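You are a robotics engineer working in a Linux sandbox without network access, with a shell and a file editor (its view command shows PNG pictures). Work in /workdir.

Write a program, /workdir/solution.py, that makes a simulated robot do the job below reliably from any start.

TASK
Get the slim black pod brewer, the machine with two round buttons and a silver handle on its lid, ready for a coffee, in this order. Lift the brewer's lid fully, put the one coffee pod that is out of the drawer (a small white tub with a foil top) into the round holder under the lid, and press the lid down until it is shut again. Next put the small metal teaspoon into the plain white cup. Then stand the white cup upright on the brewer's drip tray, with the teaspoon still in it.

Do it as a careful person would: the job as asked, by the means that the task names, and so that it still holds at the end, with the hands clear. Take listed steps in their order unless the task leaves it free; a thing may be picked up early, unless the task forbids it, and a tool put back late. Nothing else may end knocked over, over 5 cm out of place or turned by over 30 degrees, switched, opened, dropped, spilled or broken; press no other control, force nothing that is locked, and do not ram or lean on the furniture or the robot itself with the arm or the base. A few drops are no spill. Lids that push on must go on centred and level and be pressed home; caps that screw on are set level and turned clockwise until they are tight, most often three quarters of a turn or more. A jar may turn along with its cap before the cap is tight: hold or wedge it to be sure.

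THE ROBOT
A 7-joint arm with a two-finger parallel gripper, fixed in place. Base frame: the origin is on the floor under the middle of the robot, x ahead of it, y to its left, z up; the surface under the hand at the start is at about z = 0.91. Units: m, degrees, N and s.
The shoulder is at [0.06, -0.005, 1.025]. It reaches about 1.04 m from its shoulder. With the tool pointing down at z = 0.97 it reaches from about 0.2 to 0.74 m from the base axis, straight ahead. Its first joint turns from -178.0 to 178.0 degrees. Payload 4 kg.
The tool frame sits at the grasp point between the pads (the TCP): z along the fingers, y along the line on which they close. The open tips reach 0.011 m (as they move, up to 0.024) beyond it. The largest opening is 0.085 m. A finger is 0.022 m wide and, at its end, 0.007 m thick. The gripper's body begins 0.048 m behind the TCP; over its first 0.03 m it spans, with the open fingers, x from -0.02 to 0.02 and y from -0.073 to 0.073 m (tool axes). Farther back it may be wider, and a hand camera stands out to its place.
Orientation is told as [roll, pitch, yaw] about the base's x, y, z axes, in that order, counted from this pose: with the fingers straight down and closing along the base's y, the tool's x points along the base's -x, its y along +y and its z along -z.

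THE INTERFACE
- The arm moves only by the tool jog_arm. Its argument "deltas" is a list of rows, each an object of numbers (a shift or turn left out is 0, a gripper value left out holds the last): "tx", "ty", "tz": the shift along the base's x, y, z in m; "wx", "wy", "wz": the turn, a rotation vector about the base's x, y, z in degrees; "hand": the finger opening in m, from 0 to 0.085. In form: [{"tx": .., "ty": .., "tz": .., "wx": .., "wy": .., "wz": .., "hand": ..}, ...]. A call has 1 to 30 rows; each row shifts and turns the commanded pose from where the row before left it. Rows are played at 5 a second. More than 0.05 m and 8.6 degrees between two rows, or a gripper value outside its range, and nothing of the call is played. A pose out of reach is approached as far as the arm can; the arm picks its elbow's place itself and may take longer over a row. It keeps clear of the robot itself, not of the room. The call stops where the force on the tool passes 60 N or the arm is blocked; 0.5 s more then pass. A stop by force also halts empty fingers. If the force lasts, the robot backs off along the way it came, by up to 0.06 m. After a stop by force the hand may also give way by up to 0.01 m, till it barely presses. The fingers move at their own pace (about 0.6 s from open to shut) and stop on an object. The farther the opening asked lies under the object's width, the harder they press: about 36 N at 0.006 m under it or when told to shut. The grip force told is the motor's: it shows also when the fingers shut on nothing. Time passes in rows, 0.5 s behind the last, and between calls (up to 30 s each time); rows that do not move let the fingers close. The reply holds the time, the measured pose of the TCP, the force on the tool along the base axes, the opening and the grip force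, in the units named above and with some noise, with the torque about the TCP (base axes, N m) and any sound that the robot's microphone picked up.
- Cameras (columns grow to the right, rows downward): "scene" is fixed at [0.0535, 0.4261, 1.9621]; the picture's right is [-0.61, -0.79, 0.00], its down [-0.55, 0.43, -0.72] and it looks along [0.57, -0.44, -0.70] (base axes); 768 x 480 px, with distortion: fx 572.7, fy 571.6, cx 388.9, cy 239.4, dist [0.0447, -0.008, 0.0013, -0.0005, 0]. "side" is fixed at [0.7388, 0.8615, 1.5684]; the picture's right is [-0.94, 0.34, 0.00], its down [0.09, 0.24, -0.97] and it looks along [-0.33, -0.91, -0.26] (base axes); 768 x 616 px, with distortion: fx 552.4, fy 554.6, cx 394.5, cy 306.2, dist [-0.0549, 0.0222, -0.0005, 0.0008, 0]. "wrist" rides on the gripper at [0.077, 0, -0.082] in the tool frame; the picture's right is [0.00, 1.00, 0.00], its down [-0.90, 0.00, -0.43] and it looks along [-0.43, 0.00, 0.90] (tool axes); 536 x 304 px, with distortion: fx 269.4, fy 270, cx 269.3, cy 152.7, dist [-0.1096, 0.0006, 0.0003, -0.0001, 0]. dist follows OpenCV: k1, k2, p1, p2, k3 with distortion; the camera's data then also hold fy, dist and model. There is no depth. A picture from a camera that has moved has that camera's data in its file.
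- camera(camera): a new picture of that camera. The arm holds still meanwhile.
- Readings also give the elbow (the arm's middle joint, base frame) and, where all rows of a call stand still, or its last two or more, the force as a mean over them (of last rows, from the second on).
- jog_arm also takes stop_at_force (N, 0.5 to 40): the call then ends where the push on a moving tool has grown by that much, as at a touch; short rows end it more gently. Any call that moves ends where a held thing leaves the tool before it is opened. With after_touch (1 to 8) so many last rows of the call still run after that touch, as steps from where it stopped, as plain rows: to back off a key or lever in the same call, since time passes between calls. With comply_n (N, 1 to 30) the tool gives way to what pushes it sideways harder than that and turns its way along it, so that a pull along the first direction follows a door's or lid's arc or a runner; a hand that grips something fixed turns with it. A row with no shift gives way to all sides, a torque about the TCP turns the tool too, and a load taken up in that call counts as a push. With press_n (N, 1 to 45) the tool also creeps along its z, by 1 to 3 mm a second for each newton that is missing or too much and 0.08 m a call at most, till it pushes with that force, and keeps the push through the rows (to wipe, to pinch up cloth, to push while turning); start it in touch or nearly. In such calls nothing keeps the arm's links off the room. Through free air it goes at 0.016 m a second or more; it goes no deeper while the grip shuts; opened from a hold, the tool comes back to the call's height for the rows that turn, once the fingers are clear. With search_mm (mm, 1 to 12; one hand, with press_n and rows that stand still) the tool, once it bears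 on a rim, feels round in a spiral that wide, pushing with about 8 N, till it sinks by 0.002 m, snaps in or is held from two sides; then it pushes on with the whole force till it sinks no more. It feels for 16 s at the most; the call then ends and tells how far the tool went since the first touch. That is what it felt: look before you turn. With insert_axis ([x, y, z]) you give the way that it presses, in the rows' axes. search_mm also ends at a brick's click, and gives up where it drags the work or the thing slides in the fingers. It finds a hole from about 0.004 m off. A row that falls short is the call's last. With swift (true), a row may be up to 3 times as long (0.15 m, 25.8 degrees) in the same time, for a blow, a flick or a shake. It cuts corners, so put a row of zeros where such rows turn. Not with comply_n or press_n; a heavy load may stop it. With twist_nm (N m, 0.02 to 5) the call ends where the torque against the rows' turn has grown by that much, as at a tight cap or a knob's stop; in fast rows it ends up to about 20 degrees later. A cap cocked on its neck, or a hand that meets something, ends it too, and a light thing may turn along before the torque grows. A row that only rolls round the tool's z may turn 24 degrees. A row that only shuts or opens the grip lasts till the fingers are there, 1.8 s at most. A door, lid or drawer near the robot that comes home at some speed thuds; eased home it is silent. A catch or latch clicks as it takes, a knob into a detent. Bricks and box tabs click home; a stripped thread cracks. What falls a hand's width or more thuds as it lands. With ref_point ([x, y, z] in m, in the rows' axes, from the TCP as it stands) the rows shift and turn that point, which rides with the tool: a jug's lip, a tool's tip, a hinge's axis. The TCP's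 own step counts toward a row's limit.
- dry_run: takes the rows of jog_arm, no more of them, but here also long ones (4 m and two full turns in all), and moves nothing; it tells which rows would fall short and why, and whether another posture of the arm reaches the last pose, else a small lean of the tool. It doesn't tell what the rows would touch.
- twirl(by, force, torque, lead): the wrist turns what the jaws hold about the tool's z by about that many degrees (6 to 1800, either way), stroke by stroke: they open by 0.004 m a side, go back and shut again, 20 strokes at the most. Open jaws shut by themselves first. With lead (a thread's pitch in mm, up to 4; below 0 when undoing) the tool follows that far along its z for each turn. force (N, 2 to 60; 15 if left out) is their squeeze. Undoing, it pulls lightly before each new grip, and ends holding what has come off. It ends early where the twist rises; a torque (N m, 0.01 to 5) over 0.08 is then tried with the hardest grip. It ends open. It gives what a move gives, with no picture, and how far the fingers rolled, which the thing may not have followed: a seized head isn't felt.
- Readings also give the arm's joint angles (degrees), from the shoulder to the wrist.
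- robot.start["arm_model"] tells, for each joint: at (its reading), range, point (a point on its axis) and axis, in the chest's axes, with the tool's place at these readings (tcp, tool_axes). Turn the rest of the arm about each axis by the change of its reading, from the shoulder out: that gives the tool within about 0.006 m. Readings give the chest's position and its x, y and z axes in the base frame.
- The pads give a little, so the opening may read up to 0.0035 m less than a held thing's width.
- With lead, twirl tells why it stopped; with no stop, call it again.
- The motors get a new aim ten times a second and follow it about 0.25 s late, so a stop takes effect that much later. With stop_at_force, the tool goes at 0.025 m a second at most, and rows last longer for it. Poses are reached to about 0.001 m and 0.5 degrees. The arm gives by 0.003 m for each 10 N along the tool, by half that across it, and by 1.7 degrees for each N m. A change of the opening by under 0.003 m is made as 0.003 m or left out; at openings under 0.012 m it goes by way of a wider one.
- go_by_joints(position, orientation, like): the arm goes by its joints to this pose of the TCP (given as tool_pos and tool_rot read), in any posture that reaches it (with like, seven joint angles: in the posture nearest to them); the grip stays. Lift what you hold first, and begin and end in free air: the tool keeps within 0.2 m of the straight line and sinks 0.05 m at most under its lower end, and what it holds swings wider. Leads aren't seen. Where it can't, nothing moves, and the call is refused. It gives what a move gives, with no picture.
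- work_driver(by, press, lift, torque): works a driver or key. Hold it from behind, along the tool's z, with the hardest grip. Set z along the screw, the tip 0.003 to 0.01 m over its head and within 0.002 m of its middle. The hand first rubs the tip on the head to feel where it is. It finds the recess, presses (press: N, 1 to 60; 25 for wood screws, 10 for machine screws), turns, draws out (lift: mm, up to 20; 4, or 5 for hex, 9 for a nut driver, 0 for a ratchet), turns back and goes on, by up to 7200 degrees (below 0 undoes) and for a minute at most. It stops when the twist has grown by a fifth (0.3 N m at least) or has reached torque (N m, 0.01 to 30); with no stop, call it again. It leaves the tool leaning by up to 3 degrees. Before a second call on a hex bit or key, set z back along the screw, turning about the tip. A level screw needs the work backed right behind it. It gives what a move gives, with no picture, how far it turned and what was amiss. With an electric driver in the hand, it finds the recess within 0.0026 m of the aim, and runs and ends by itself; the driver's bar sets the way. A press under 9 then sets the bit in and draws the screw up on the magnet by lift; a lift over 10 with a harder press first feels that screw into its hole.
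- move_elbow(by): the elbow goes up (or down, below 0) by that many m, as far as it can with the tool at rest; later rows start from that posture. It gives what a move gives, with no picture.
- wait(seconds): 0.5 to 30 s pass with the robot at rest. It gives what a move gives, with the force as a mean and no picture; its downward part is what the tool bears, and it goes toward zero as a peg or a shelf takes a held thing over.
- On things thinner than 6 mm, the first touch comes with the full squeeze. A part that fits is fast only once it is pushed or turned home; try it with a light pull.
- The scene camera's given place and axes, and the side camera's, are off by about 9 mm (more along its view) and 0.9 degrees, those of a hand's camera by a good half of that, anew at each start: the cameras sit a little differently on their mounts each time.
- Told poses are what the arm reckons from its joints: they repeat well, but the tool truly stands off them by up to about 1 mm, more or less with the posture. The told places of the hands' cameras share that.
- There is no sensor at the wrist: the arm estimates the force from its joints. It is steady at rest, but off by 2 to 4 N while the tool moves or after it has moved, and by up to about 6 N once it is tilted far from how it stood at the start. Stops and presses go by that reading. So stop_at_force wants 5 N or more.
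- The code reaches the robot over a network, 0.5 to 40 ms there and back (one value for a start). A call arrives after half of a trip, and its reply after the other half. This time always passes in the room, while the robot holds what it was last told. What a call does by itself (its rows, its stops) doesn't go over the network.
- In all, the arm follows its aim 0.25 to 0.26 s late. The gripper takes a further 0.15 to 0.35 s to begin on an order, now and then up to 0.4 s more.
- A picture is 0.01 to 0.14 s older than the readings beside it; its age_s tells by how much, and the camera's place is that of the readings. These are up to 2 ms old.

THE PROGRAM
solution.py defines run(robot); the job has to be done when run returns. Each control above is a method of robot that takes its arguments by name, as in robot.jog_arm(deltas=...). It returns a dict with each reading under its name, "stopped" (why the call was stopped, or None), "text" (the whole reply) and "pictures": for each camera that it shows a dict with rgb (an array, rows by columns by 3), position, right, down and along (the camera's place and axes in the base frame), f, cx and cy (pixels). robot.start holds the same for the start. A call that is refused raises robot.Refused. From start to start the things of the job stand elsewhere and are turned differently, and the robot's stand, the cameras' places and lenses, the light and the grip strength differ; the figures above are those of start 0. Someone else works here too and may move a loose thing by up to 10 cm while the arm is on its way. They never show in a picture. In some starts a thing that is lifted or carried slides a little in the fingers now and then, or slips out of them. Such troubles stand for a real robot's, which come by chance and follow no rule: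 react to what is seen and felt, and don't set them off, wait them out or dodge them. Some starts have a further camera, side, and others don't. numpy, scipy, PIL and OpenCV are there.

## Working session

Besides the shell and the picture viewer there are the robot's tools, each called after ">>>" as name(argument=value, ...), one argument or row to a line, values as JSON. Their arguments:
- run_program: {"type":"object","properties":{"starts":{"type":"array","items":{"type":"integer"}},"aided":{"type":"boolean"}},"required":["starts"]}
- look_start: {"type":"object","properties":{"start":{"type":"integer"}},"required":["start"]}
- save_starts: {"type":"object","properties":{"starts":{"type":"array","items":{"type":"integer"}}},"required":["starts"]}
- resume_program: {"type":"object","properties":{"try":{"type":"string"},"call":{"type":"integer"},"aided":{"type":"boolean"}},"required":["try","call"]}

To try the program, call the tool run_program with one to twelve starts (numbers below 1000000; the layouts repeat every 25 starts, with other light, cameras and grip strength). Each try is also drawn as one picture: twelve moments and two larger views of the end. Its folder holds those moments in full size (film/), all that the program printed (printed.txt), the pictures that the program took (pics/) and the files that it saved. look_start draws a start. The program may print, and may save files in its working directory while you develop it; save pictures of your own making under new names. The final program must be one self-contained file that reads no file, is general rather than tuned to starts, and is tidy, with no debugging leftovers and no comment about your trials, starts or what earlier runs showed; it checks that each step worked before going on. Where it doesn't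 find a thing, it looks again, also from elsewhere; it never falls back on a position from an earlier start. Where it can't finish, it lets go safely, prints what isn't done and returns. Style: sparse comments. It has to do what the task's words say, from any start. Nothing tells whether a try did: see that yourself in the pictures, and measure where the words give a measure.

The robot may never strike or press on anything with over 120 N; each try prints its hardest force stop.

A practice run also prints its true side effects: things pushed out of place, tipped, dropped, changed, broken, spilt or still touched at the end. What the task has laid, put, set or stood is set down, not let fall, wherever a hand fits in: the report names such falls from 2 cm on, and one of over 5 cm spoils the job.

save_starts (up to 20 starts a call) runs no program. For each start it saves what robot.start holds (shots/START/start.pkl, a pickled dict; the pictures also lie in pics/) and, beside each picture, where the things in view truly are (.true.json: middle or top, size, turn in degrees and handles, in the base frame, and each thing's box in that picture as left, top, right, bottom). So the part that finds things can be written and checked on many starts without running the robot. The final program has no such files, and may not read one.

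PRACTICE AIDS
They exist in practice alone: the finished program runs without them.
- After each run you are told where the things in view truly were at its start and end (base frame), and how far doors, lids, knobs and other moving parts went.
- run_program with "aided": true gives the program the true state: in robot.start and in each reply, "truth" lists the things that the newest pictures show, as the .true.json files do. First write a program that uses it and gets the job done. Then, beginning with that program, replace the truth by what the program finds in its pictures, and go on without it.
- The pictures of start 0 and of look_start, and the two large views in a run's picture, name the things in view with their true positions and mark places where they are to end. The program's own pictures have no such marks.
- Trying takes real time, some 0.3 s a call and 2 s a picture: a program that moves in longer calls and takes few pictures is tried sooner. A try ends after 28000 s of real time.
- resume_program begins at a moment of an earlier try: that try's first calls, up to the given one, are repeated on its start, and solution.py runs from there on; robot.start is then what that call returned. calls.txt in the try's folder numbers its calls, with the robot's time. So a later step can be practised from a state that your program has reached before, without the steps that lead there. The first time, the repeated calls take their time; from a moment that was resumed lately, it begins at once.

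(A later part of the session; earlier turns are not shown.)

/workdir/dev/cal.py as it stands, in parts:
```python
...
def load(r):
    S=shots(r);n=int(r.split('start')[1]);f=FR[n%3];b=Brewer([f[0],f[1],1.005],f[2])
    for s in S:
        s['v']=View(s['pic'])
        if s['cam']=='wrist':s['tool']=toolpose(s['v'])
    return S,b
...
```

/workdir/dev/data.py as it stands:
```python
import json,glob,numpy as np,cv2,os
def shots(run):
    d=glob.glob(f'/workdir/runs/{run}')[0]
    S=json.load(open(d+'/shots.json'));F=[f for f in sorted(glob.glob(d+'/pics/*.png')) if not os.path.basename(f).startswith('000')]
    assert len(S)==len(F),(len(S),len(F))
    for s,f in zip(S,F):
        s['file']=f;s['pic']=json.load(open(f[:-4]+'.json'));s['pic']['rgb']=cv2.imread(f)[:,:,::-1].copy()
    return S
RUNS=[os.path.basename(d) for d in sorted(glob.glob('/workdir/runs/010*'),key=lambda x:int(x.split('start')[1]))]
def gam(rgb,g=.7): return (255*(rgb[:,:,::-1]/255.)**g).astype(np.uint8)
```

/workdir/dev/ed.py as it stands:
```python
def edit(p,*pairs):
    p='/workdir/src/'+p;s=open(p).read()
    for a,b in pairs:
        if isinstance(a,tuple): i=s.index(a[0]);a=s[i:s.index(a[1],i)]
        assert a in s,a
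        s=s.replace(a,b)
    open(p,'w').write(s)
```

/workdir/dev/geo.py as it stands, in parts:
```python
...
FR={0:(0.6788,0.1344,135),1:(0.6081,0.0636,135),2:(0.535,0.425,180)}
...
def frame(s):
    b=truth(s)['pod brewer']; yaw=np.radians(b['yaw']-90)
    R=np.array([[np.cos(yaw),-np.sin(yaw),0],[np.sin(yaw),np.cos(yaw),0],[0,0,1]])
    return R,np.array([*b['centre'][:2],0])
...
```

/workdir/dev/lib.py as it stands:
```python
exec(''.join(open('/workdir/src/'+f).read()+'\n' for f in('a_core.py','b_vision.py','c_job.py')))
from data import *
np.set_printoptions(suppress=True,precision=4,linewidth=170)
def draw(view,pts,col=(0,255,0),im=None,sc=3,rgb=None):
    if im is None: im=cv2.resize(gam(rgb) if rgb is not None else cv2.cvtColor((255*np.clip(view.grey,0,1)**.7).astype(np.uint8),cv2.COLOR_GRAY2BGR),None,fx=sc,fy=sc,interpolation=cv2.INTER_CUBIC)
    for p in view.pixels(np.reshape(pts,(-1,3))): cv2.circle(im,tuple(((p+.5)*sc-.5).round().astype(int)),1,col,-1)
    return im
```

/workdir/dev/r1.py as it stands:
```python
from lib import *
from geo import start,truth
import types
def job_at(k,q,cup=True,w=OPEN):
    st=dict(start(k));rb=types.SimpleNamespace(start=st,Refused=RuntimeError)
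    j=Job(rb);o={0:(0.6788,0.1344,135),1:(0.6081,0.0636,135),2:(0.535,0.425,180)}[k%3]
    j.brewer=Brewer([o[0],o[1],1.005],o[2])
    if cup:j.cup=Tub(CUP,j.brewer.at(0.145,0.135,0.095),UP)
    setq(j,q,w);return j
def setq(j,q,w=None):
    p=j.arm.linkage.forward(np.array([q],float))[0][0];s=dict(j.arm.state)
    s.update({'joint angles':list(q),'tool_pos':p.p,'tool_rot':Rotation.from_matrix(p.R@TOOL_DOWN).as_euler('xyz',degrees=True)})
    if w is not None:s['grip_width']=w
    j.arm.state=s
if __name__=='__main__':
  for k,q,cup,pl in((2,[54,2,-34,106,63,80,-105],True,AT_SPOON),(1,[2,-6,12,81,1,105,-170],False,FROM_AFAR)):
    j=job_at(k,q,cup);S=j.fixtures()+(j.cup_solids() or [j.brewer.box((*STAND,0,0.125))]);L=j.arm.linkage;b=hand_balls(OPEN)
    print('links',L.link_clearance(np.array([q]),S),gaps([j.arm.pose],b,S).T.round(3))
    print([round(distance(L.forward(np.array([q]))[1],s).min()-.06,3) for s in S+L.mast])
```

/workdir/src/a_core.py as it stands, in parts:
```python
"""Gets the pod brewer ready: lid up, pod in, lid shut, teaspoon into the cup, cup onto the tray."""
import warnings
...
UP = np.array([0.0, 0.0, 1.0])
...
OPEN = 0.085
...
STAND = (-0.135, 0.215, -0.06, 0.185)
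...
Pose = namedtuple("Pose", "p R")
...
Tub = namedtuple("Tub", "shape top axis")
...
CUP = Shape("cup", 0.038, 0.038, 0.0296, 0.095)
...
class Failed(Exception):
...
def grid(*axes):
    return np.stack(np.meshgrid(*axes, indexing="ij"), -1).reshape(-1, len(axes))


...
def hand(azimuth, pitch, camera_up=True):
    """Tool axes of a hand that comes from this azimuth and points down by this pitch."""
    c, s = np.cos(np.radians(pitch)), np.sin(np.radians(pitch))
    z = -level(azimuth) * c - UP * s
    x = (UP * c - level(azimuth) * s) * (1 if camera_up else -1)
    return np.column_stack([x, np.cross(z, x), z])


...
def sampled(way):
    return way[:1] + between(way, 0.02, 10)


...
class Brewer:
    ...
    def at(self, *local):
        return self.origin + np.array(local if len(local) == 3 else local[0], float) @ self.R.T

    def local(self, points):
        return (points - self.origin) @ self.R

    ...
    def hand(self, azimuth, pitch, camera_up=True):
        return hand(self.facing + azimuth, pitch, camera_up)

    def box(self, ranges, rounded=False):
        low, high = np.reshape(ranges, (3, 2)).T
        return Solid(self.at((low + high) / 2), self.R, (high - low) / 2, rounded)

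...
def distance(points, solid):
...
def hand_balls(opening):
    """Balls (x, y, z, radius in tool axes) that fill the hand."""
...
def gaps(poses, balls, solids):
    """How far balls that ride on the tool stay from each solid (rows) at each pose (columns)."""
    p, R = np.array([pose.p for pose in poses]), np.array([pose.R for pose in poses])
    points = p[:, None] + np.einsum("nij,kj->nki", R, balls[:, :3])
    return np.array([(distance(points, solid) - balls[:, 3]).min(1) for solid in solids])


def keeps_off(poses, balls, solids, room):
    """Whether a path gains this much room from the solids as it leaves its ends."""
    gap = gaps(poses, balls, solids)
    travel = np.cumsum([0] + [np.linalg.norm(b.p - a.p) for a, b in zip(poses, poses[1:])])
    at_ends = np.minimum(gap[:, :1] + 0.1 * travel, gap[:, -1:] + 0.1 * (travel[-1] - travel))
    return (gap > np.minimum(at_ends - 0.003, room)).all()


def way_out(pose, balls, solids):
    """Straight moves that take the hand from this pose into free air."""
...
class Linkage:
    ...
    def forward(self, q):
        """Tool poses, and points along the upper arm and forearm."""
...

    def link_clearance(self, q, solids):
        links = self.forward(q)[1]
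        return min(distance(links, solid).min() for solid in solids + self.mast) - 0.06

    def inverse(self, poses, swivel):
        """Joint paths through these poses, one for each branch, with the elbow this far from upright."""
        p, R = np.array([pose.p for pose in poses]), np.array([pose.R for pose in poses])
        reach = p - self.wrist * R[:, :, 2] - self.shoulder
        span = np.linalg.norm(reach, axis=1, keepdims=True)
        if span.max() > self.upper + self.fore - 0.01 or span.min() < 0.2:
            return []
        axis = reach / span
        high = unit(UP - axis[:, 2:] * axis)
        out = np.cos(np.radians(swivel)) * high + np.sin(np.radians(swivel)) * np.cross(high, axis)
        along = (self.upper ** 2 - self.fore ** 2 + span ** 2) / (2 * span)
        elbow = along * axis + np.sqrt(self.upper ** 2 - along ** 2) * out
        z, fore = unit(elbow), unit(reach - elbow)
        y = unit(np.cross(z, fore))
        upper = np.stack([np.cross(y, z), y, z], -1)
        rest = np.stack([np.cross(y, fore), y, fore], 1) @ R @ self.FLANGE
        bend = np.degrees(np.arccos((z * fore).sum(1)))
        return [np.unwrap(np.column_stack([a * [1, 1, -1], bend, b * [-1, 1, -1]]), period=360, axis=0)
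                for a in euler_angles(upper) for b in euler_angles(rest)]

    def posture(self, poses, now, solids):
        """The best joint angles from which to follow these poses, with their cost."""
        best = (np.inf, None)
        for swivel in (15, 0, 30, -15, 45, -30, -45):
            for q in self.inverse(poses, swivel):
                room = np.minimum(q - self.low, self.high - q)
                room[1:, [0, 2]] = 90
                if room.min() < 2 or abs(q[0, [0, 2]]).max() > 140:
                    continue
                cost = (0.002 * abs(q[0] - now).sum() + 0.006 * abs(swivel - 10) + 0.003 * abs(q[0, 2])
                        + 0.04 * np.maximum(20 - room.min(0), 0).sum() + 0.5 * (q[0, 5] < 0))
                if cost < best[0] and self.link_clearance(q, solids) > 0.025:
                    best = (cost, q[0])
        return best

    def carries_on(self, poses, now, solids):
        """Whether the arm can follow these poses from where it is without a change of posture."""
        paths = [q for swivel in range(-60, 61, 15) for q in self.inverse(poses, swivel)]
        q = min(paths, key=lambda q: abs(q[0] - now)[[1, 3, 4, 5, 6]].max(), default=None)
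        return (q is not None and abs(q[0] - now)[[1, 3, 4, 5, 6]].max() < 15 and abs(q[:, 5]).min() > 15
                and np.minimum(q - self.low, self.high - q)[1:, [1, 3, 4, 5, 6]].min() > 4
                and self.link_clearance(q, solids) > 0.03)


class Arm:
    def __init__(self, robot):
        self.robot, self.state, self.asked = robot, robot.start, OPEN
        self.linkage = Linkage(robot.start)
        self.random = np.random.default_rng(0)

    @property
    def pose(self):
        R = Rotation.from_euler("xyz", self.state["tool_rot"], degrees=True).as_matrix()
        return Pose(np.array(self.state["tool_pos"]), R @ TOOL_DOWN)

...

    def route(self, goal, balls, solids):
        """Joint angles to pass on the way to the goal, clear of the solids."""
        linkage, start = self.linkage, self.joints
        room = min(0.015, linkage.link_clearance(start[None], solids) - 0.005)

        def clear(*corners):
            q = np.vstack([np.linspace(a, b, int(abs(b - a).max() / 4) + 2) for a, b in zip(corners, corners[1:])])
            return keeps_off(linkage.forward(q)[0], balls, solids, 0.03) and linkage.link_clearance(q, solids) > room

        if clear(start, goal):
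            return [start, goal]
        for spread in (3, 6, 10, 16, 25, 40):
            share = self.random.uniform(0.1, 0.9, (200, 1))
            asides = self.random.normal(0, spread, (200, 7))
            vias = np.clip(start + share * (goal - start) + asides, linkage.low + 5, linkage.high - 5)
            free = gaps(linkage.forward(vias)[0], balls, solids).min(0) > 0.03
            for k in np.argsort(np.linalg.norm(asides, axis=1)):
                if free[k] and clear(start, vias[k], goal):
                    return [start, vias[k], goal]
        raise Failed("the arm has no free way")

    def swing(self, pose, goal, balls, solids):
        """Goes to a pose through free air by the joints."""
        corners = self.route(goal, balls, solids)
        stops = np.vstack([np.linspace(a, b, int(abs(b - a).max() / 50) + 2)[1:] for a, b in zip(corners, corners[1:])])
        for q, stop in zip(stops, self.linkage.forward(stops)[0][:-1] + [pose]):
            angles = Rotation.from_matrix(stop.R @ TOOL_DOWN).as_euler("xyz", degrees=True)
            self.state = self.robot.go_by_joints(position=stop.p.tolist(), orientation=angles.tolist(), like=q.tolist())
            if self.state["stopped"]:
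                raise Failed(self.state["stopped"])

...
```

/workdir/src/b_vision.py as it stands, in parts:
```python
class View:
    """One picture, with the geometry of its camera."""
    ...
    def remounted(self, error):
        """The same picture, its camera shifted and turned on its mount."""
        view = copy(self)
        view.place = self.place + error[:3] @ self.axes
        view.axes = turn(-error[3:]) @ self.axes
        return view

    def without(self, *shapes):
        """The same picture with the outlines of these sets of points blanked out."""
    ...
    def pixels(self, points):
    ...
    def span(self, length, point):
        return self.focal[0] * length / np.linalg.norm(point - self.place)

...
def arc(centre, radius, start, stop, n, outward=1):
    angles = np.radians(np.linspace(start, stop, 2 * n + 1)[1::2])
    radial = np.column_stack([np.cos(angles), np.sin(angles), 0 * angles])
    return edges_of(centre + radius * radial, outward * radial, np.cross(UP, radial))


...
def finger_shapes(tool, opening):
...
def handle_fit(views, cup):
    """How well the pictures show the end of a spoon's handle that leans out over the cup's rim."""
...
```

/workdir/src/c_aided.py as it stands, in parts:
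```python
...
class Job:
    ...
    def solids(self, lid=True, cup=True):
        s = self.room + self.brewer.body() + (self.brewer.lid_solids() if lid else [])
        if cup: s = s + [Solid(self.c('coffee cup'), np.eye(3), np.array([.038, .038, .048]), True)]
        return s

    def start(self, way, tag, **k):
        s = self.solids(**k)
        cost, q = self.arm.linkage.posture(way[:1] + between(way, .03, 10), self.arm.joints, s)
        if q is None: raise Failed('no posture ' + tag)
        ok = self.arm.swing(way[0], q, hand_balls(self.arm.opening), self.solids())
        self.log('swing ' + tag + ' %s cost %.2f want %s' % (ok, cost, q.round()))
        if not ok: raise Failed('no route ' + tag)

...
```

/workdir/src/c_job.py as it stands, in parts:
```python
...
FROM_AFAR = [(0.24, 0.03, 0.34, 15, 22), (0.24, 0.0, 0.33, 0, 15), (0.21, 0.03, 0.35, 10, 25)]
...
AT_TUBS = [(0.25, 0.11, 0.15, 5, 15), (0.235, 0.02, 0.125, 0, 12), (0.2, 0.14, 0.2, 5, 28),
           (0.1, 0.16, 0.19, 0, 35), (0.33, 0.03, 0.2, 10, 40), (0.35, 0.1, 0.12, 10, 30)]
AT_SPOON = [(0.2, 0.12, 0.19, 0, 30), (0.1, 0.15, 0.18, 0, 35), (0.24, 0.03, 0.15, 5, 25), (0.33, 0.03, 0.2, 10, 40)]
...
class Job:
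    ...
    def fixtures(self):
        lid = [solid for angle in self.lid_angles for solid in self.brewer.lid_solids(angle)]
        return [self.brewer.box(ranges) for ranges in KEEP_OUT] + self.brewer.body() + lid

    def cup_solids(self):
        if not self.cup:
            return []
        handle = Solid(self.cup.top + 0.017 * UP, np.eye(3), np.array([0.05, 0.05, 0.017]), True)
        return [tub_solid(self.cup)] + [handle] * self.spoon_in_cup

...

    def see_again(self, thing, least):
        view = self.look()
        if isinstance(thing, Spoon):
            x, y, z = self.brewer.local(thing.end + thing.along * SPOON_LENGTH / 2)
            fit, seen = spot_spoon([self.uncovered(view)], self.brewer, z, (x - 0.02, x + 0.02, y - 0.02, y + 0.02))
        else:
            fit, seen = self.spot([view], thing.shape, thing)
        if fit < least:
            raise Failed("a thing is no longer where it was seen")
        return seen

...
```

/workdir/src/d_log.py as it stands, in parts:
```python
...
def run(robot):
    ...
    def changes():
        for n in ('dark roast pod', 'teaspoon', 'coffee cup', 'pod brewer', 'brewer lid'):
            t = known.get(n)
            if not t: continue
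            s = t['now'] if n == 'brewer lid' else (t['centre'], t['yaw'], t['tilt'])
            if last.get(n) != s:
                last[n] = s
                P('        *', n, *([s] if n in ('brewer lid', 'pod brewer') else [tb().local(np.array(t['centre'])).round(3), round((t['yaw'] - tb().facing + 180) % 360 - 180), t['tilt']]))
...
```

View /workdir/v/m.png

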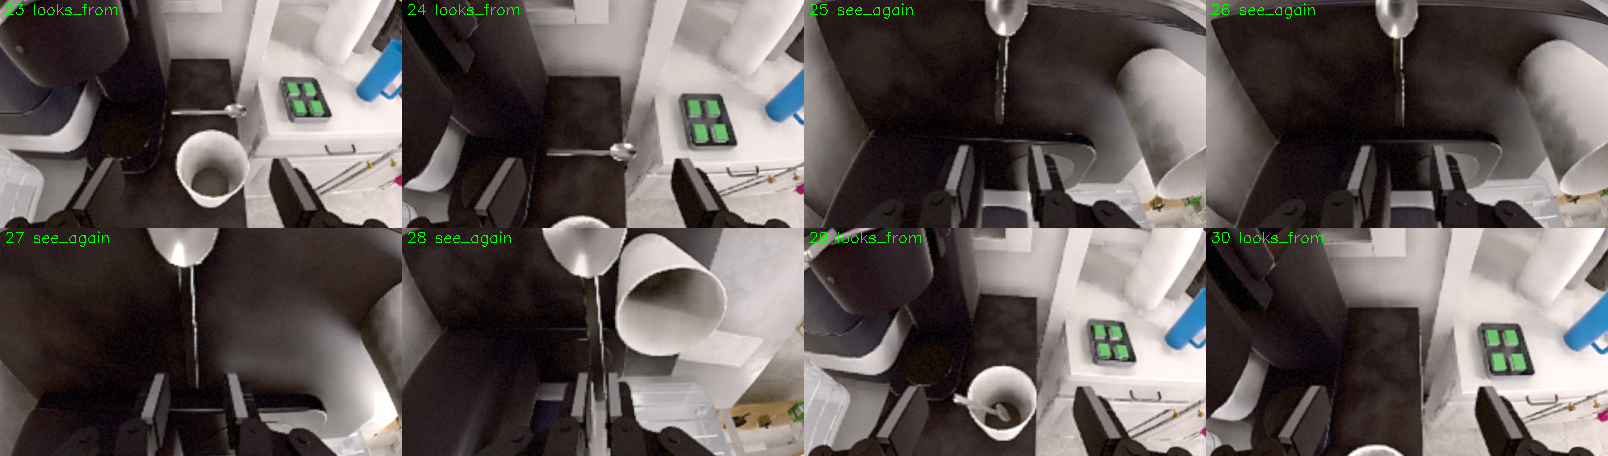

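```bash
cd /workdir && sed -n 210,228p runs/013_start1/log.txt | cut -c1-150; sed -n 144,166p runs/013_start2/log.txt | cut -c1-150; cd dev; cat > m2.py <<'E'
from lib import *
import sys
from geo import FR
def tbrewer(s):
    t=s['truth']['pod brewer'];return Brewer([*t['centre'][:2],1.005],t['yaw']-90)
def crop(s,c,r=0.1,n=200):
    v=View(s['pic']).remounted(np.array(s['mount']));px=v.pixels(np.array(c));k=v.span(r,np.array(c))
    M=np.array([[n/2/k,0,n/2-px[0]*n/2/k],[0,n/2/k,n/2-px[1]*n/2/k]])
    return cv2.warpAffine(gam(s['pic']['rgb']),M,(n,n),flags=cv2.INTER_CUBIC)
if __name__=='__main__':
  rows=[]
  for run in sys.argv[1:]:
    S=shots(run);ims=[]
    for i,s in enumerate(S):
        if s['cam']=='wrist' and s['truth']['teaspoon']['tilt']>40 and s['tag']!='see_again':
            im=crop(s,np.array(s['truth']['coffee cup']['centre'])+[0,0,.04]);cv2.putText(im,str(i),(4,14),0,.5,(0,255,0),1);ims.append(im)
    ims=ims[:8];ims+=[ims[0]*0]*(8-len(ims));rows.append(np.hstack(ims))
  cv2.imwrite('/workdir/v/m.png',np.vstack(rows))
E
python m2.py 013_start1 013_start2 013_start3
```

```text
spoon_is_in cpu 18
    reach jog 190.0 [0.135 0.149 0.182] w 0.0250 F [ 1. -0. -2.] q [-62.  22. -28. 108. -60.  99. -51.]  
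  !! stand_at Failed('the arm has no free way')
  !! stand_at Failed('the arm has no free way')
    follow jog 200.1 [0.197 0.14  0.202] w 0.0250 F [-1.  0.  0.] q [   6.    1.  -64.  107.   58.   98. -114.]  
    looks_from jog 201.8 [0.197 0.14  0.201] w 0.0851 F [-1. -0.  0.] q [   6.    1.  -63.  106.   58.   98. -114.]  
    pic 29 wrist
    reach go_ 204.1 [0.149 0.138 0.197] w 0.0851 F [-0. -0. -0.] q [   0.   -0.  -57.  106.   58.   91. -108.]  
    reach go_ 207.3 [0.096 0.159 0.19 ] w 0.0851 F [-0. -0.  1.] q [  40.   -4.   -5.  108.   55.   83. -101.]  
    pic 30 wrist
  = spot_tub 0.54 cup([0.146 0.134 0.048] [0. 0. 1.])
  = spot_tub 0.14 cup([ 0.187 -0.058  0.034] [-0.91 -0.4   0.09])
    reach go_ 212.3 [0.327 0.031 0.2  ] w 0.0851 F [ 1.  1. -0.] q [  50.   18.  -37.   80.   56.  111. -115.]  
    pic 31 wrist
  = spot_tub 0.66 cup([0.145 0.133 0.047] [0. 0. 1.])
  = spot_tub 0.35 cup([ 0.296 -0.054 -0.051] [ 0.95 -0.29  0.09])
  = handle_fit 0.37
  = spoon_is_in False
put_spoon cpu 28
spoon_is_in cpu 14
    reach jog 147.5 [0.146 0.153 0.183] w 0.0248 F [-3.  1.  2.] q [ -3.  12.   3. 118. -80.  90. -49.]  
    reach go_ 152.4 [0.493 0.08  0.163] w 0.0248 F [-1.  3.  2.] q [ 18.   1. -17. 129. -71.  90. -73.]  
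  !! stand_at Refused('it found no way there; nothing moved')
  !! stand_at Refused('it found no way there; nothing moved')
  !! stand_at Refused('it found no way there; nothing moved')
    reach go_ 160.1 [0.369 0.212 0.036] w 0.0248 F [-2.  3.  0.] q [ 19.  -0. -16. 114. -21.  82. -77.]  
    reach go_ 163.2 [0.11  0.326 0.139] w 0.0248 F [ 1.  1. -1.] q [ 34.  -3.  -2.  99.  28.  73. -82.]  
    reach go_ 165.3 [0.097 0.16  0.191] w 0.0248 F [2. 0. 0.] q [ 46.  -1. -18. 104.  57.  61. -86.]  
    looks_from jog 166.9 [0.097 0.16  0.191] w 0.0851 F [2. 2. 2.] q [ 46.  -1. -18. 104.  57.  61. -86.]  
    pic 19 wrist
    reach go_ 169.0 [0.212 0.057 0.18 ] w 0.0851 F [ 3. -0.  2.] q [ 47.  11. -48.  96.  62.  85. -98.]  
    reach go_ 170.9 [0.327 0.03  0.201] w 0.0851 F [1. 2. 0.] q [  49.   20.  -75.   88.   66.  106. -109.]  
    pic 20 wrist
  = spot_tub 0.25 cup([0.145 0.136 0.048] [0. 0. 1.])
  = spot_tub 0.38 cup([ 0.271 -0.068 -0.051] [0.27 0.96 0.09])
    follow jog 175.4 [0.346 0.101 0.122] w 0.0851 F [2. 1. 3.] q [  56.   18.  -74.  114.   64.  104. -135.]  
    pic 21 wrist
  = spot_tub 0.70 cup([0.145 0.136 0.049] [0. 0. 1.])
  = spot_tub 0.45 cup([0.129 0.14  0.035] [-0.95  0.29  0.09])
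  = handle_fit 0.57
  = spoon_is_in False
put_spoon cpu 29
```

View /workdir/v/m.png

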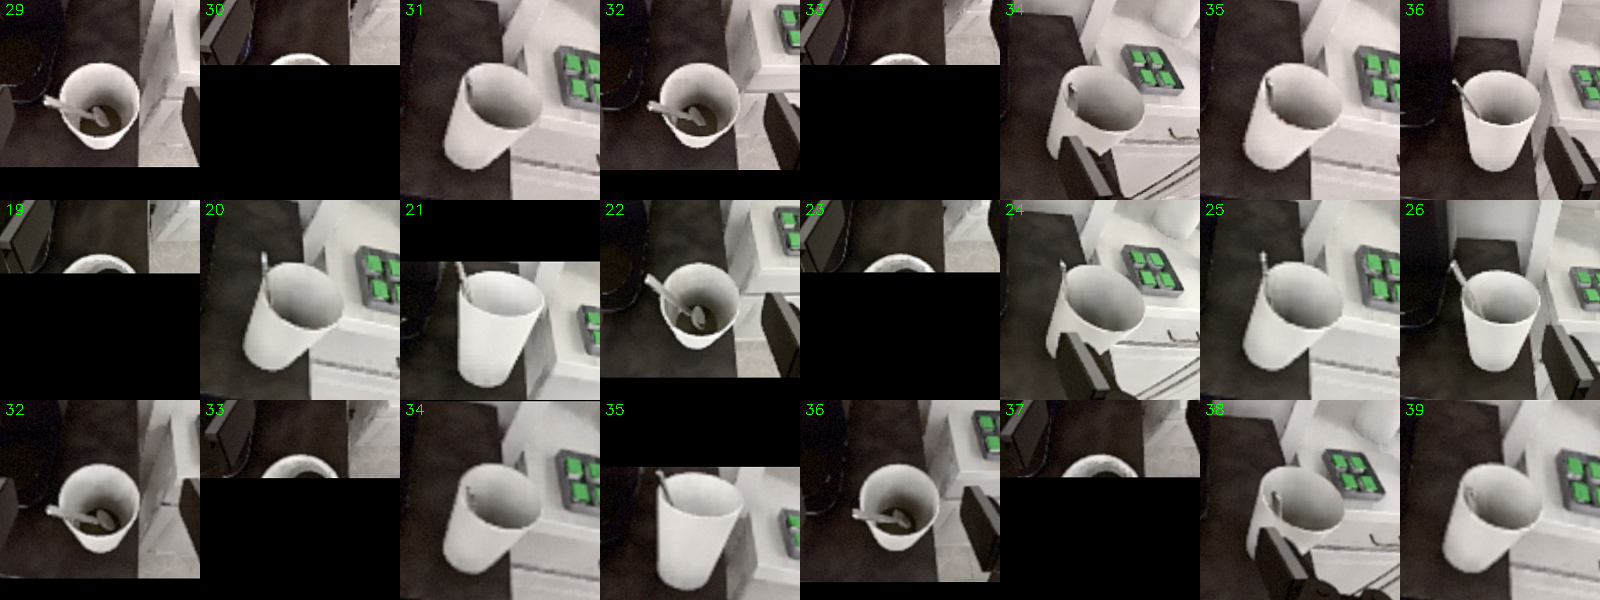

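```bash
cd /workdir/dev && python - <<'E'
from ed import edit
edit('a_core.py',(("    def link_clearance(self, q, solids):","    def inverse("),
'''    def link_gaps(self, q, solids):
        links = self.forward(q)[1]
        return np.min([distance(links, solid).min(1) for solid in solids + self.mast], 0) - 0.06

    def room(self, q):
        return np.minimum(q - self.low, self.high - q)

'''),
("room = np.minimum(q - self.low, self.high - q)\n                room[1:","room = self.room(q)\n                room[1:"),
("self.link_clearance(q, solids) > 0.025","self.link_gaps(q, solids).min() > 0.025"),
("""                and np.minimum(q - self.low, self.high - q)[1:, [1, 3, 4, 5, 6]].min() > 4
                and self.link_clearance(q, solids) > 0.03)
""","""                and self.room(q)[1:, [1, 3, 4, 5, 6]].min() > 4 and self.link_gaps(q, solids).min() > 0.03)

    def route(self, start, goal, balls, solids):
        \"\"\"Joint angles to pass from start to goal, which keep the tool's way short and clear of the solids.\"\"\"
        random = np.random.default_rng(0)
        link_room = min(0.015, self.link_gaps(start[None], solids)[0] - 0.005)
        for attempt in range(8):
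            share = np.linspace(0, 1, int(abs(goal - start).max() / 45) + 2 + (attempt + 1) // 2)[:, None]

            def path(bends, steps):
                corners = start + share * (goal - start) + np.sin(np.pi * share * [1, 2]) @ bends.reshape(2, 7)
                return np.vstack([*np.linspace(corners[:-1], corners[1:], steps, False, axis=1), goal])

            def strain(bends):
                q = path(bends, 4)
                poses = self.forward(q)[0]
                travel = np.diff([pose.p for pose in poses], axis=0) * np.sqrt(len(q))
                lacks = [5 * (0.06 - gaps(poses, balls, solids)), 8 * (0.04 - self.link_gaps(q, solids)),
                         0.02 * (10 - self.room(q))]
                return np.concatenate([0.003 * bends, travel.ravel(), *(np.maximum(x, 0).ravel() for x in lacks)])

            bends = optimize.least_squares(strain, random.normal(0, 1 + 4 * attempt, 14), ftol=0.01, max_nfev=15).x
            q = path(bends, 12)
            if (keeps_off(self.forward(q)[0], balls, solids, 0.025) and self.room(q[1:]).min() > 0
                    and self.link_gaps(q, solids).min() > link_room):
                return path(bends, 1)[1:]
        raise Failed("the arm has no free way")
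"""),
("        self.random = np.random.default_rng(0)\n",""),
(("    def route(self, goal, balls, solids):","    def swing("),""),
(("        corners = self.route(goal","        for q, stop in"),"        stops = self.linkage.route(self.joints, goal, balls, solids)\n"))
E
cat > r2.py <<'E'
from r1 import *
import time
def report(j,goalpose,name):
    S=j.fixtures()+(j.cup_solids() or [j.brewer.box((*STAND,0,0.125))]);L=j.arm.linkage;b=hand_balls(j.arm.opening)
    e=way_out(goalpose,b,S)[::-1];g=L.posture(sampled(e),j.arm.joints,S)[1]
    if g is None: g=L.posture([goalpose],j.arm.joints,S)[1]
    if g is None: print(name,'no posture');return
    t=time.time()
    try:r=L.route(j.arm.joints,g,b,S)
    except Failed: print(name,'FAIL',round(time.time()-t,1));return
    r=np.vstack([j.arm.joints,r]);q=np.vstack([np.linspace(a,c,12) for a,c in zip(r,r[1:])]);P=L.forward(q)[0];p=j.brewer.local(np.array([x.p for x in P]))
    print(name,'t %.1f legs %d len %.2f gap %.3f link %.3f'%(time.time()-t,len(r)-1,np.linalg.norm(np.diff(p,axis=0),axis=1).sum(),gaps(P,b,S).min(),L.link_gaps(q,S).min()),p.min(0).round(2),p.max(0).round(2),'maxleg',abs(np.diff(r,axis=0)).max().round())
if __name__=='__main__':
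  for k,q,w,lid,sp,goals in((1,[-62,22,-28,108,-60,99,-51],.025,[0],True,AT_TUBS[:3]),(2,[-3,12,3,118,-80,90,-49],.025,[0],True,AT_TUBS[:3]),(1,[2,-6,12,81,1,105,-170],OPEN,[0],None,FROM_AFAR),(2,[-47,13,-70,69,12,106,161],OPEN,[0],None,FROM_AFAR),
      (2,[17,-1,-9,92,-85,55,88],0,[0,15,30],False,[(0.11,-0.02,0.41,20,20)]),(1,[38,-19,24,105,-62,22,71],0,[0,15,30],False,[(0.11,-0.02,0.41,20,20)]),(2,[67,14,-34,80,88,95,-93],0,[80],False,[(0.036,0.096,0.443,80,5)]),(1,[66,16,2,76,79,104,-94],0,[80],False,[(0.036,0.096,0.443,80,5)])):
    for g in goals:
        j=job_at(k,q,sp is not None,w);j.lid_angles=lid;j.spoon_in_cup=bool(sp)
        report(j,Pose(j.brewer.at(*g[:3]),j.brewer.hand(*g[3:])),f'{k} {g}')
E
python r2.py
```

```text
1 (0.25, 0.11, 0.15, 5, 15) t 0.8 legs 3 len 0.34 gap 0.035 link 0.041 [0.13 0.08 0.12] [0.3  0.15 0.22] maxleg 82.0
1 (0.235, 0.02, 0.125, 0, 12) t 1.1 legs 4 len 0.32 gap 0.035 link 0.039 [0.13 0.02 0.12] [0.26 0.15 0.22] maxleg 57.0
1 (0.2, 0.14, 0.2, 5, 28) t 0.6 legs 3 len 0.22 gap 0.035 link 0.027 [0.13 0.14 0.18] [0.2  0.16 0.24] maxleg 76.0
2 (0.25, 0.11, 0.15, 5, 15) t 0.6 legs 4 len 0.30 gap 0.042 link 0.039 [0.15 0.08 0.12] [0.28 0.15 0.22] maxleg 45.0
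2 (0.235, 0.02, 0.125, 0, 12) t 0.7 legs 4 len 0.32 gap 0.042 link 0.041 [0.15 0.02 0.13] [0.26 0.15 0.22] maxleg 47.0
2 (0.2, 0.14, 0.2, 5, 28) t 0.7 legs 4 len 0.22 gap 0.042 link 0.040 [0.15 0.14 0.18] [0.2  0.16 0.23] maxleg 43.0
1 (0.24, 0.03, 0.34, 15, 22) t 0.3 legs 2 len 0.32 gap 0.046 link 0.005 [0.12 0.03 0.21] [0.24 0.29 0.34] maxleg 54.0
1 (0.24, 0.0, 0.33, 0, 15) t 0.7 legs 3 len 0.38 gap 0.045 link 0.005 [ 0.1 -0.   0.2] [0.24 0.29 0.33] maxleg 61.0
1 (0.21, 0.03, 0.35, 10, 25) t 0.3 legs 2 len 0.32 gap 0.047 link 0.005 [0.12 0.03 0.21] [0.21 0.29 0.35] maxleg 54.0
2 (0.24, 0.03, 0.34, 15, 22) t 0.4 legs 6 len 0.41 gap 0.072 link 0.033 [0.13 0.03 0.21] [0.24 0.39 0.34] maxleg 42.0
2 (0.24, 0.0, 0.33, 0, 15) t 0.5 legs 6 len 0.43 gap 0.058 link 0.029 [ 0.13 -0.    0.21] [0.24 0.39 0.33] maxleg 45.0
2 (0.21, 0.03, 0.35, 10, 25) t 0.5 legs 6 len 0.40 gap 0.067 link 0.047 [0.13 0.03 0.21] [0.21 0.39 0.35] maxleg 41.0
2 (0.11, -0.02, 0.41, 20, 20) t 0.7 legs 4 len 0.16 gap 0.048 link 0.027 [ 0.11 -0.03  0.41] [ 0.16 -0.02  0.44] maxleg 46.0
1 (0.11, -0.02, 0.41, 20, 20) t 0.6 legs 4 len 0.12 gap 0.044 link 0.029 [ 0.11 -0.02  0.4 ] [ 0.16 -0.    0.43] maxleg 40.0
2 (0.036, 0.096, 0.443, 80, 5) t 0.5 legs 5 len 0.24 gap 0.051 link 0.023 [ 0.06 -0.    0.35] [0.19 0.12 0.42] maxleg 44.0
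1 (0.036, 0.096, 0.443, 80, 5) t 0.5 legs 4 len 0.22 gap 0.053 link 0.030 [0.06 0.   0.36] [0.18 0.12 0.42] maxleg 44.0
```

```bash
cd /workdir/dev && cat > h1.py <<'E'
from m2 import *
def tview(s):
    return View(s['pic']).remounted(np.array(s['mount'])).without(*finger_shapes(Pose(np.array(s['p']),np.array(s['R'])),s['w']))
if __name__=='__main__':
  for run in sys.argv[1:]:
    S=shots(run);out={}
    for i,s in enumerate(S):
        if s['cam']!='wrist' or s['tag']=='see_again':continue
        b=tbrewer(s);p=b.local(np.array(s['p']))
        if p[2]>0.25:continue
        cup=Tub(CUP,np.array(s['truth']['coffee cup']['centre'])+[0,0,.0475],UP)
        k=min(AT_TUBS+AT_SPOON,key=lambda a:np.linalg.norm(a[:3]-p))
        out.setdefault((s['truth']['teaspoon']['tilt']>40,b.local(cup.top)[1]<.05,k[:3]),[]).append(round(float(handle_fit([tview(s)],cup)),2))
    print(run)
    for k in sorted(out):print('  ',k,out[k][:4])
E
python h1.py 013_start1 013_start2 013_start3
```

```text
013_start1
   (False, np.False_, (0.1, 0.15, 0.18)) [0.22]
   (False, np.False_, (0.2, 0.12, 0.19)) [0.56]
   (False, np.False_, (0.235, 0.02, 0.125)) [0.48, 0.57, 0.45]
   (False, np.False_, (0.25, 0.11, 0.15)) [0.59, 0.59, 0.57]
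   (True, np.False_, (0.1, 0.15, 0.18)) [0.19, 0.18, 0.24, 0.27]
   (True, np.False_, (0.1, 0.16, 0.19)) [0.17]
   (True, np.False_, (0.2, 0.12, 0.19)) [0.68, 0.63, 0.67, 0.69]
   (True, np.False_, (0.2, 0.14, 0.2)) [0.8]
   (True, np.False_, (0.235, 0.02, 0.125)) [0.93, 0.93, 0.93, 0.92]
   (True, np.False_, (0.24, 0.03, 0.15)) [0.68, 0.61, 0.6, 0.68]
   (True, np.False_, (0.25, 0.11, 0.15)) [0.77, 0.72, 0.74, 0.69]
   (True, np.False_, (0.33, 0.03, 0.2)) [0.76, 0.82, 0.74, 0.64]
013_start2
   (False, np.False_, (0.1, 0.15, 0.18)) [0.18]
   (False, np.False_, (0.2, 0.12, 0.19)) [0.51]
   (False, np.False_, (0.235, 0.02, 0.125)) [0.61]
   (False, np.False_, (0.25, 0.11, 0.15)) [0.63]
   (True, np.False_, (0.1, 0.15, 0.18)) [0.22, 0.15, 0.15, 0.16]
   (True, np.False_, (0.1, 0.16, 0.19)) [0.22]
   (True, np.False_, (0.2, 0.12, 0.19)) [0.9, 0.89, 0.9, 0.91]
   (True, np.False_, (0.235, 0.02, 0.125)) [0.58, 0.57, 0.53, 0.58]
   (True, np.False_, (0.24, 0.03, 0.15)) [0.64, 0.68, 0.69, 0.65]
   (True, np.False_, (0.25, 0.11, 0.15)) [0.91, 0.91, 0.92, 0.92]
   (True, np.False_, (0.33, 0.03, 0.2)) [0.71, 0.7, 0.67, 0.7]
   (True, np.False_, (0.35, 0.1, 0.12)) [0.59]
013_start3
   (False, np.False_, (0.1, 0.15, 0.18)) [0.18, 0.22]
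   (False, np.False_, (0.2, 0.12, 0.19)) [0.52, 0.5]
   (False, np.False_, (0.235, 0.02, 0.125)) [0.6, 0.68, 0.59]
   (False, np.False_, (0.25, 0.11, 0.15)) [0.53, 0.56, 0.54]
   (True, np.False_, (0.1, 0.15, 0.18)) [0.26, 0.2, 0.2, 0.2]
   (True, np.False_, (0.1, 0.16, 0.19)) [0.16]
   (True, np.False_, (0.2, 0.12, 0.19)) [0.56, 0.66, 0.6, 0.58]
   (True, np.False_, (0.2, 0.14, 0.2)) [0.67]
   (True, np.False_, (0.235, 0.02, 0.125)) [0.92, 0.93, 0.92, 0.92]
   (True, np.False_, (0.24, 0.03, 0.15)) [0.82, 0.81, 0.67, 0.83]
   (True, np.False_, (0.25, 0.11, 0.15)) [0.76, 0.77, 0.74, 0.76]
   (True, np.False_, (0.33, 0.03, 0.2)) [0.7, 0.64, 0.66, 0.67]
   (True, np.False_, (0.35, 0.1, 0.12)) [0.47]
```

```bash
cd /workdir/dev && cat > h2.py <<'E'
from h1 import *
import pickle
M=pickle.load(open('m3.pkl','rb'))
def inside_map(view,cup):
    steps=np.arange(-0.038,0.0381,0.001);plane=grid(steps,steps,[0]).reshape(len(steps),len(steps),3)
    return plane
def marks(view,cup,show=False):
    """Area of sharp detail in the cup's mouth."""
    def outline(depth,radius): return view.pixels(cup.top+arc(-depth*UP,radius,0,360,40)[0]).round().astype(np.int32)
    mm=view.span(0.001,cup.top)
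    mouth=np.zeros_like(view.hidden);cv2.fillPoly(mouth,[outline(0,0.036)],1)
    cv2.polylines(mouth,[outline(0,0.037)],True,0,int(round(4+4*mm)));cv2.polylines(mouth,[outline(0.091,0.028)],True,0,int(round(4+5*mm)))
    mouth&=1-cv2.dilate(view.hidden,np.ones((7,7),np.uint8))
    g=np.log(view.grey+0.15)
    d=abs(cv2.GaussianBlur(g,(0,0),0.9)-cv2.GaussianBlur(g,(0,0),2.0))
    v=d[mouth>0]
    if show:return mouth,d
    return [round(float((v>t).sum()/mm**2)) for t in (0.02,0.03,0.04)],round(mouth.sum()/mm**2)
def cases():
  for run in RUNS+['013_start1','013_start2','013_start3']:
    S=shots(run);seen=set()
    for i,s in enumerate(S):
        if s['cam']!='wrist' or s['tag']=='see_again':continue
        if 'mount' not in s: s['mount']=M[run][0] if isinstance(M[run],tuple) else M[run]
        b=tbrewer(s);p=b.local(np.array(s['p']))
        if p[2]>0.25:continue
        t=s['truth']['coffee cup'];cup=Tub(CUP,np.array(t['centre'])+[0,0,.0475],UP)
        key=(s['truth']['teaspoon']['tilt']>40,bool(b.local(cup.top)[1]<.05),tuple((p/0.02).round()*2))
        if key in seen:continue
        seen.add(key);yield run,i,key,s,cup
if __name__=='__main__':
  out={}
  for run,i,key,s,cup in cases():
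    m,a=marks(tview(s),cup)
    if a>600: out.setdefault(key,[]).append(m+[a])
  for k in sorted(out):
    v=np.array(out[k]);print(k[:2],np.array(k[2]),len(v),'min',v.min(0),'med',np.median(v,0),'max',v.max(0))
E
python h2.py
```

```text
(False, False) [ 0. 10.  2.] 1 min [ 33  27  25 657] med [ 33.  27.  25. 657.] max [ 33  27  25 657]
(False, False) [ 0. 12. 12.] 1 min [  1   0   0 856] med [  1.   0.   0. 856.] max [  1   0   0 856]
(False, False) [ 2. 10.  2.] 2 min [ 107   86   79 2487] med [ 394.5  228.   152.5 2788. ] max [ 682  370  226 3089]
(False, False) [ 2. 10.  4.] 1 min [ 56  34  20 716] med [ 56.  34.  20. 716.] max [ 56  34  20 716]
(False, False) [ 2. 12. 12.] 10 min [  0   0   0 676] med [  11.5    2.     0.5 1082. ] max [  53   33   24 1749]
(False, False) [4. 0. 6.] 1 min [  48    3    0 1416] med [  48.    3.    0. 1416.] max [  48    3    0 1416]
(False, False) [10. 14. 18.] 1 min [185  95  38 603] med [185.  95.  38. 603.] max [185  95  38 603]
(False, False) [10. 16. 18.] 1 min [172  71  27 914] med [172.  71.  27. 914.] max [172  71  27 914]
(False, False) [16.  0.  8.] 11 min [  0   0   0 621] med [  0.   0.   0. 844.] max [   4    1    0 1116]
(False, False) [18. 12. 18.] 1 min [ 149   35   20 2689] med [ 149.   35.   20. 2689.] max [ 149   35   20 2689]
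(False, False) [20.  0. 12.] 2 min [   1    0    0 2699] med [   1.5    0.     0.  2707.5] max [   2    0    0 2716]
(False, False) [20.  2. 12.] 2 min [   2    0    0 2776] med [   5.    0.    0. 2802.] max [   8    0    0 2828]
(False, False) [20. 12. 18.] 7 min [  70   15    6 2551] med [ 115.   36.   15. 2610.] max [ 154   45   25 2642]
(False, False) [20. 12. 20.] 7 min [  89   28    3 2510] med [ 131.   35.   19. 2608.] max [ 360  128   47 2698]
(False, False) [22.  0. 12.] 6 min [   0    0    0 2608] med [   3.    0.    0. 2717.] max [  28    1    0 2925]
(False, False) [22.  2. 12.] 2 min [   0    0    0 2545] med [   2.     0.5    0.  2650.5] max [   4    1    0 2756]
(False, False) [24.  2. 12.] 3 min [   0    0    0 2100] med [   0.    0.    0. 2206.] max [   1    0    0 2249]
(False, False) [24. 12. 14.] 1 min [   2    0    0 2111] med [   2.    0.    0. 2111.] max [   2    0    0 2111]
(False, False) [24. 12. 16.] 3 min [  11    0    0 2090] med [  19.    7.    0. 2161.] max [  21    7    4 2228]
(True, False) [ 2. 12. 12.] 1 min [  39   18   11 1767] med [  39.   18.   11. 1767.] max [  39   18   11 1767]
(True, False) [14. 14.  8.] 10 min [  76   47   29 2067] med [ 158.   107.    75.5 2357. ] max [ 239  145  112 2568]
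(True, False) [20. 12. 18.] 1 min [ 523  389  339 2606] med [ 523.  389.  339. 2606.] max [ 523  389  339 2606]
(True, False) [20. 12. 20.] 2 min [ 490  315  251 2645] med [ 528.5  356.5  283.5 2676. ] max [ 567  398  316 2707]
(True, False) [20. 14.  8.] 1 min [  71   54   40 1346] med [  71.   54.   40. 1346.] max [  71   54   40 1346]
(True, False) [20. 14. 16.] 1 min [ 351  230  157 2579] med [ 351.  230.  157. 2579.] max [ 351  230  157 2579]
(True, False) [20. 14. 20.] 2 min [ 537  361  286 2590] med [ 548.   376.   306.  2632.5] max [ 559  391  326 2675]
(True, False) [22. 14.  8.] 9 min [  27   12    4 1131] med [  31.   20.   14. 1194.] max [  59   44   28 1272]
(True, False) [22. 14. 16.] 9 min [ 227  151  100 2415] med [ 329.  195.  141. 2474.] max [ 372  219  150 2540]
(True, False) [24.  2. 12.] 3 min [  59   44   32 2099] med [ 352.  325.  301. 2194.] max [ 382  344  313 2252]
(True, False) [24.  2. 14.] 1 min [ 234  149  120 2908] med [ 234.  149.  120. 2908.] max [ 234  149  120 2908]
(True, False) [24.  2. 16.] 3 min [  34    7    1 2821] med [ 219.  151.  118. 2840.] max [ 253  181  141 2905]
(True, False) [24.  4. 16.] 2 min [  69   20    7 2792] med [ 166.5  111.    82.5 2820. ] max [ 264  202  158 2848]
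(True, False) [24. 10. 14.] 1 min [  40   13    7 2097] med [  40.   13.    7. 2097.] max [  40   13    7 2097]
(True, False) [24. 10. 16.] 2 min [ 114   70   46 2186] med [ 140.5   86.    51.  2227.5] max [ 167  102   56 2269]
(True, False) [24. 12. 14.] 2 min [  59   34   19 2113] med [  74.    43.    28.5 2176.5] max [  89   52   38 2240]
(True, False) [24. 12. 16.] 3 min [  67   34   22 2126] med [ 120.   70.   42. 2181.] max [ 121   79   59 2246]
(True, False) [32.  2. 20.] 1 min [ 216  144   86 2834] med [ 216.  144.   86. 2834.] max [ 216  144   86 2834]
(True, False) [32.  4. 20.] 3 min [ 202  117   72 2797] med [ 228.  150.  100. 2826.] max [ 279  160  126 2829]
(True, False) [34. 10. 12.] 2 min [ 101   60   29 1836] med [ 108.    72.    49.  1860.5] max [ 115   84   69 1885]
(True, True) [ 6.  0. 10.] 1 min [ 155   99   69 2248] med [ 155.   99.   69. 2248.] max [ 155   99   69 2248]
(True, True) [ 8.  0. 10.] 9 min [  73   39   23 1901] med [ 123.   81.   59. 2095.] max [ 269  143   91 2212]
(True, True) [16. -0. 10.] 1 min [  66   41   29 1135] med [  66.   41.   29. 1135.] max [  66   41   29 1135]
(True, True) [18.  0. 10.] 9 min [ 12   6   4 884] med [ 35.  17.   9. 991.] max [  51   31   21 1067]
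```

```bash
cd /workdir/dev && cat > h3.py <<'E'
from h2 import *
L=[]
for run,i,key,s,cup in cases():
    v=tview(s);m,a=marks(v,cup)
    if a>2000 and key[2][0]>=18 and key[2][2]>=14: L.append((key[0],m[2],run,i,s,cup))
neg=sorted([l for l in L if not l[0]],key=lambda l:-l[1])[:6];pos=sorted([l for l in L if l[0]],key=lambda l:l[1])[:6]
ims=[]
for sp,m,run,i,s,cup in neg+pos:
    v=tview(s);mouth,d=marks(v,cup,True);s2=dict(s);s2['pic']=dict(s['pic']);rgb=s['pic']['rgb'].copy()
    a=crop(s,cup.top,0.055,240);rgb[(mouth>0)&(d>0.04)]=(255,0,0);rgb[(mouth==0)]//=2;s2['pic']['rgb']=rgb;b=crop(s2,cup.top,0.055,240);cv2.putText(a,f'{m} {run[4:]} {i}',(4,14),0,.5,(0,255,0),1);ims.append(np.vstack([a,b]))
cv2.imwrite('/workdir/v/m.png',np.vstack([np.hstack(ims[:6]),np.hstack(ims[6:])]))
E
python h3.py
```

```text
(no output)
```

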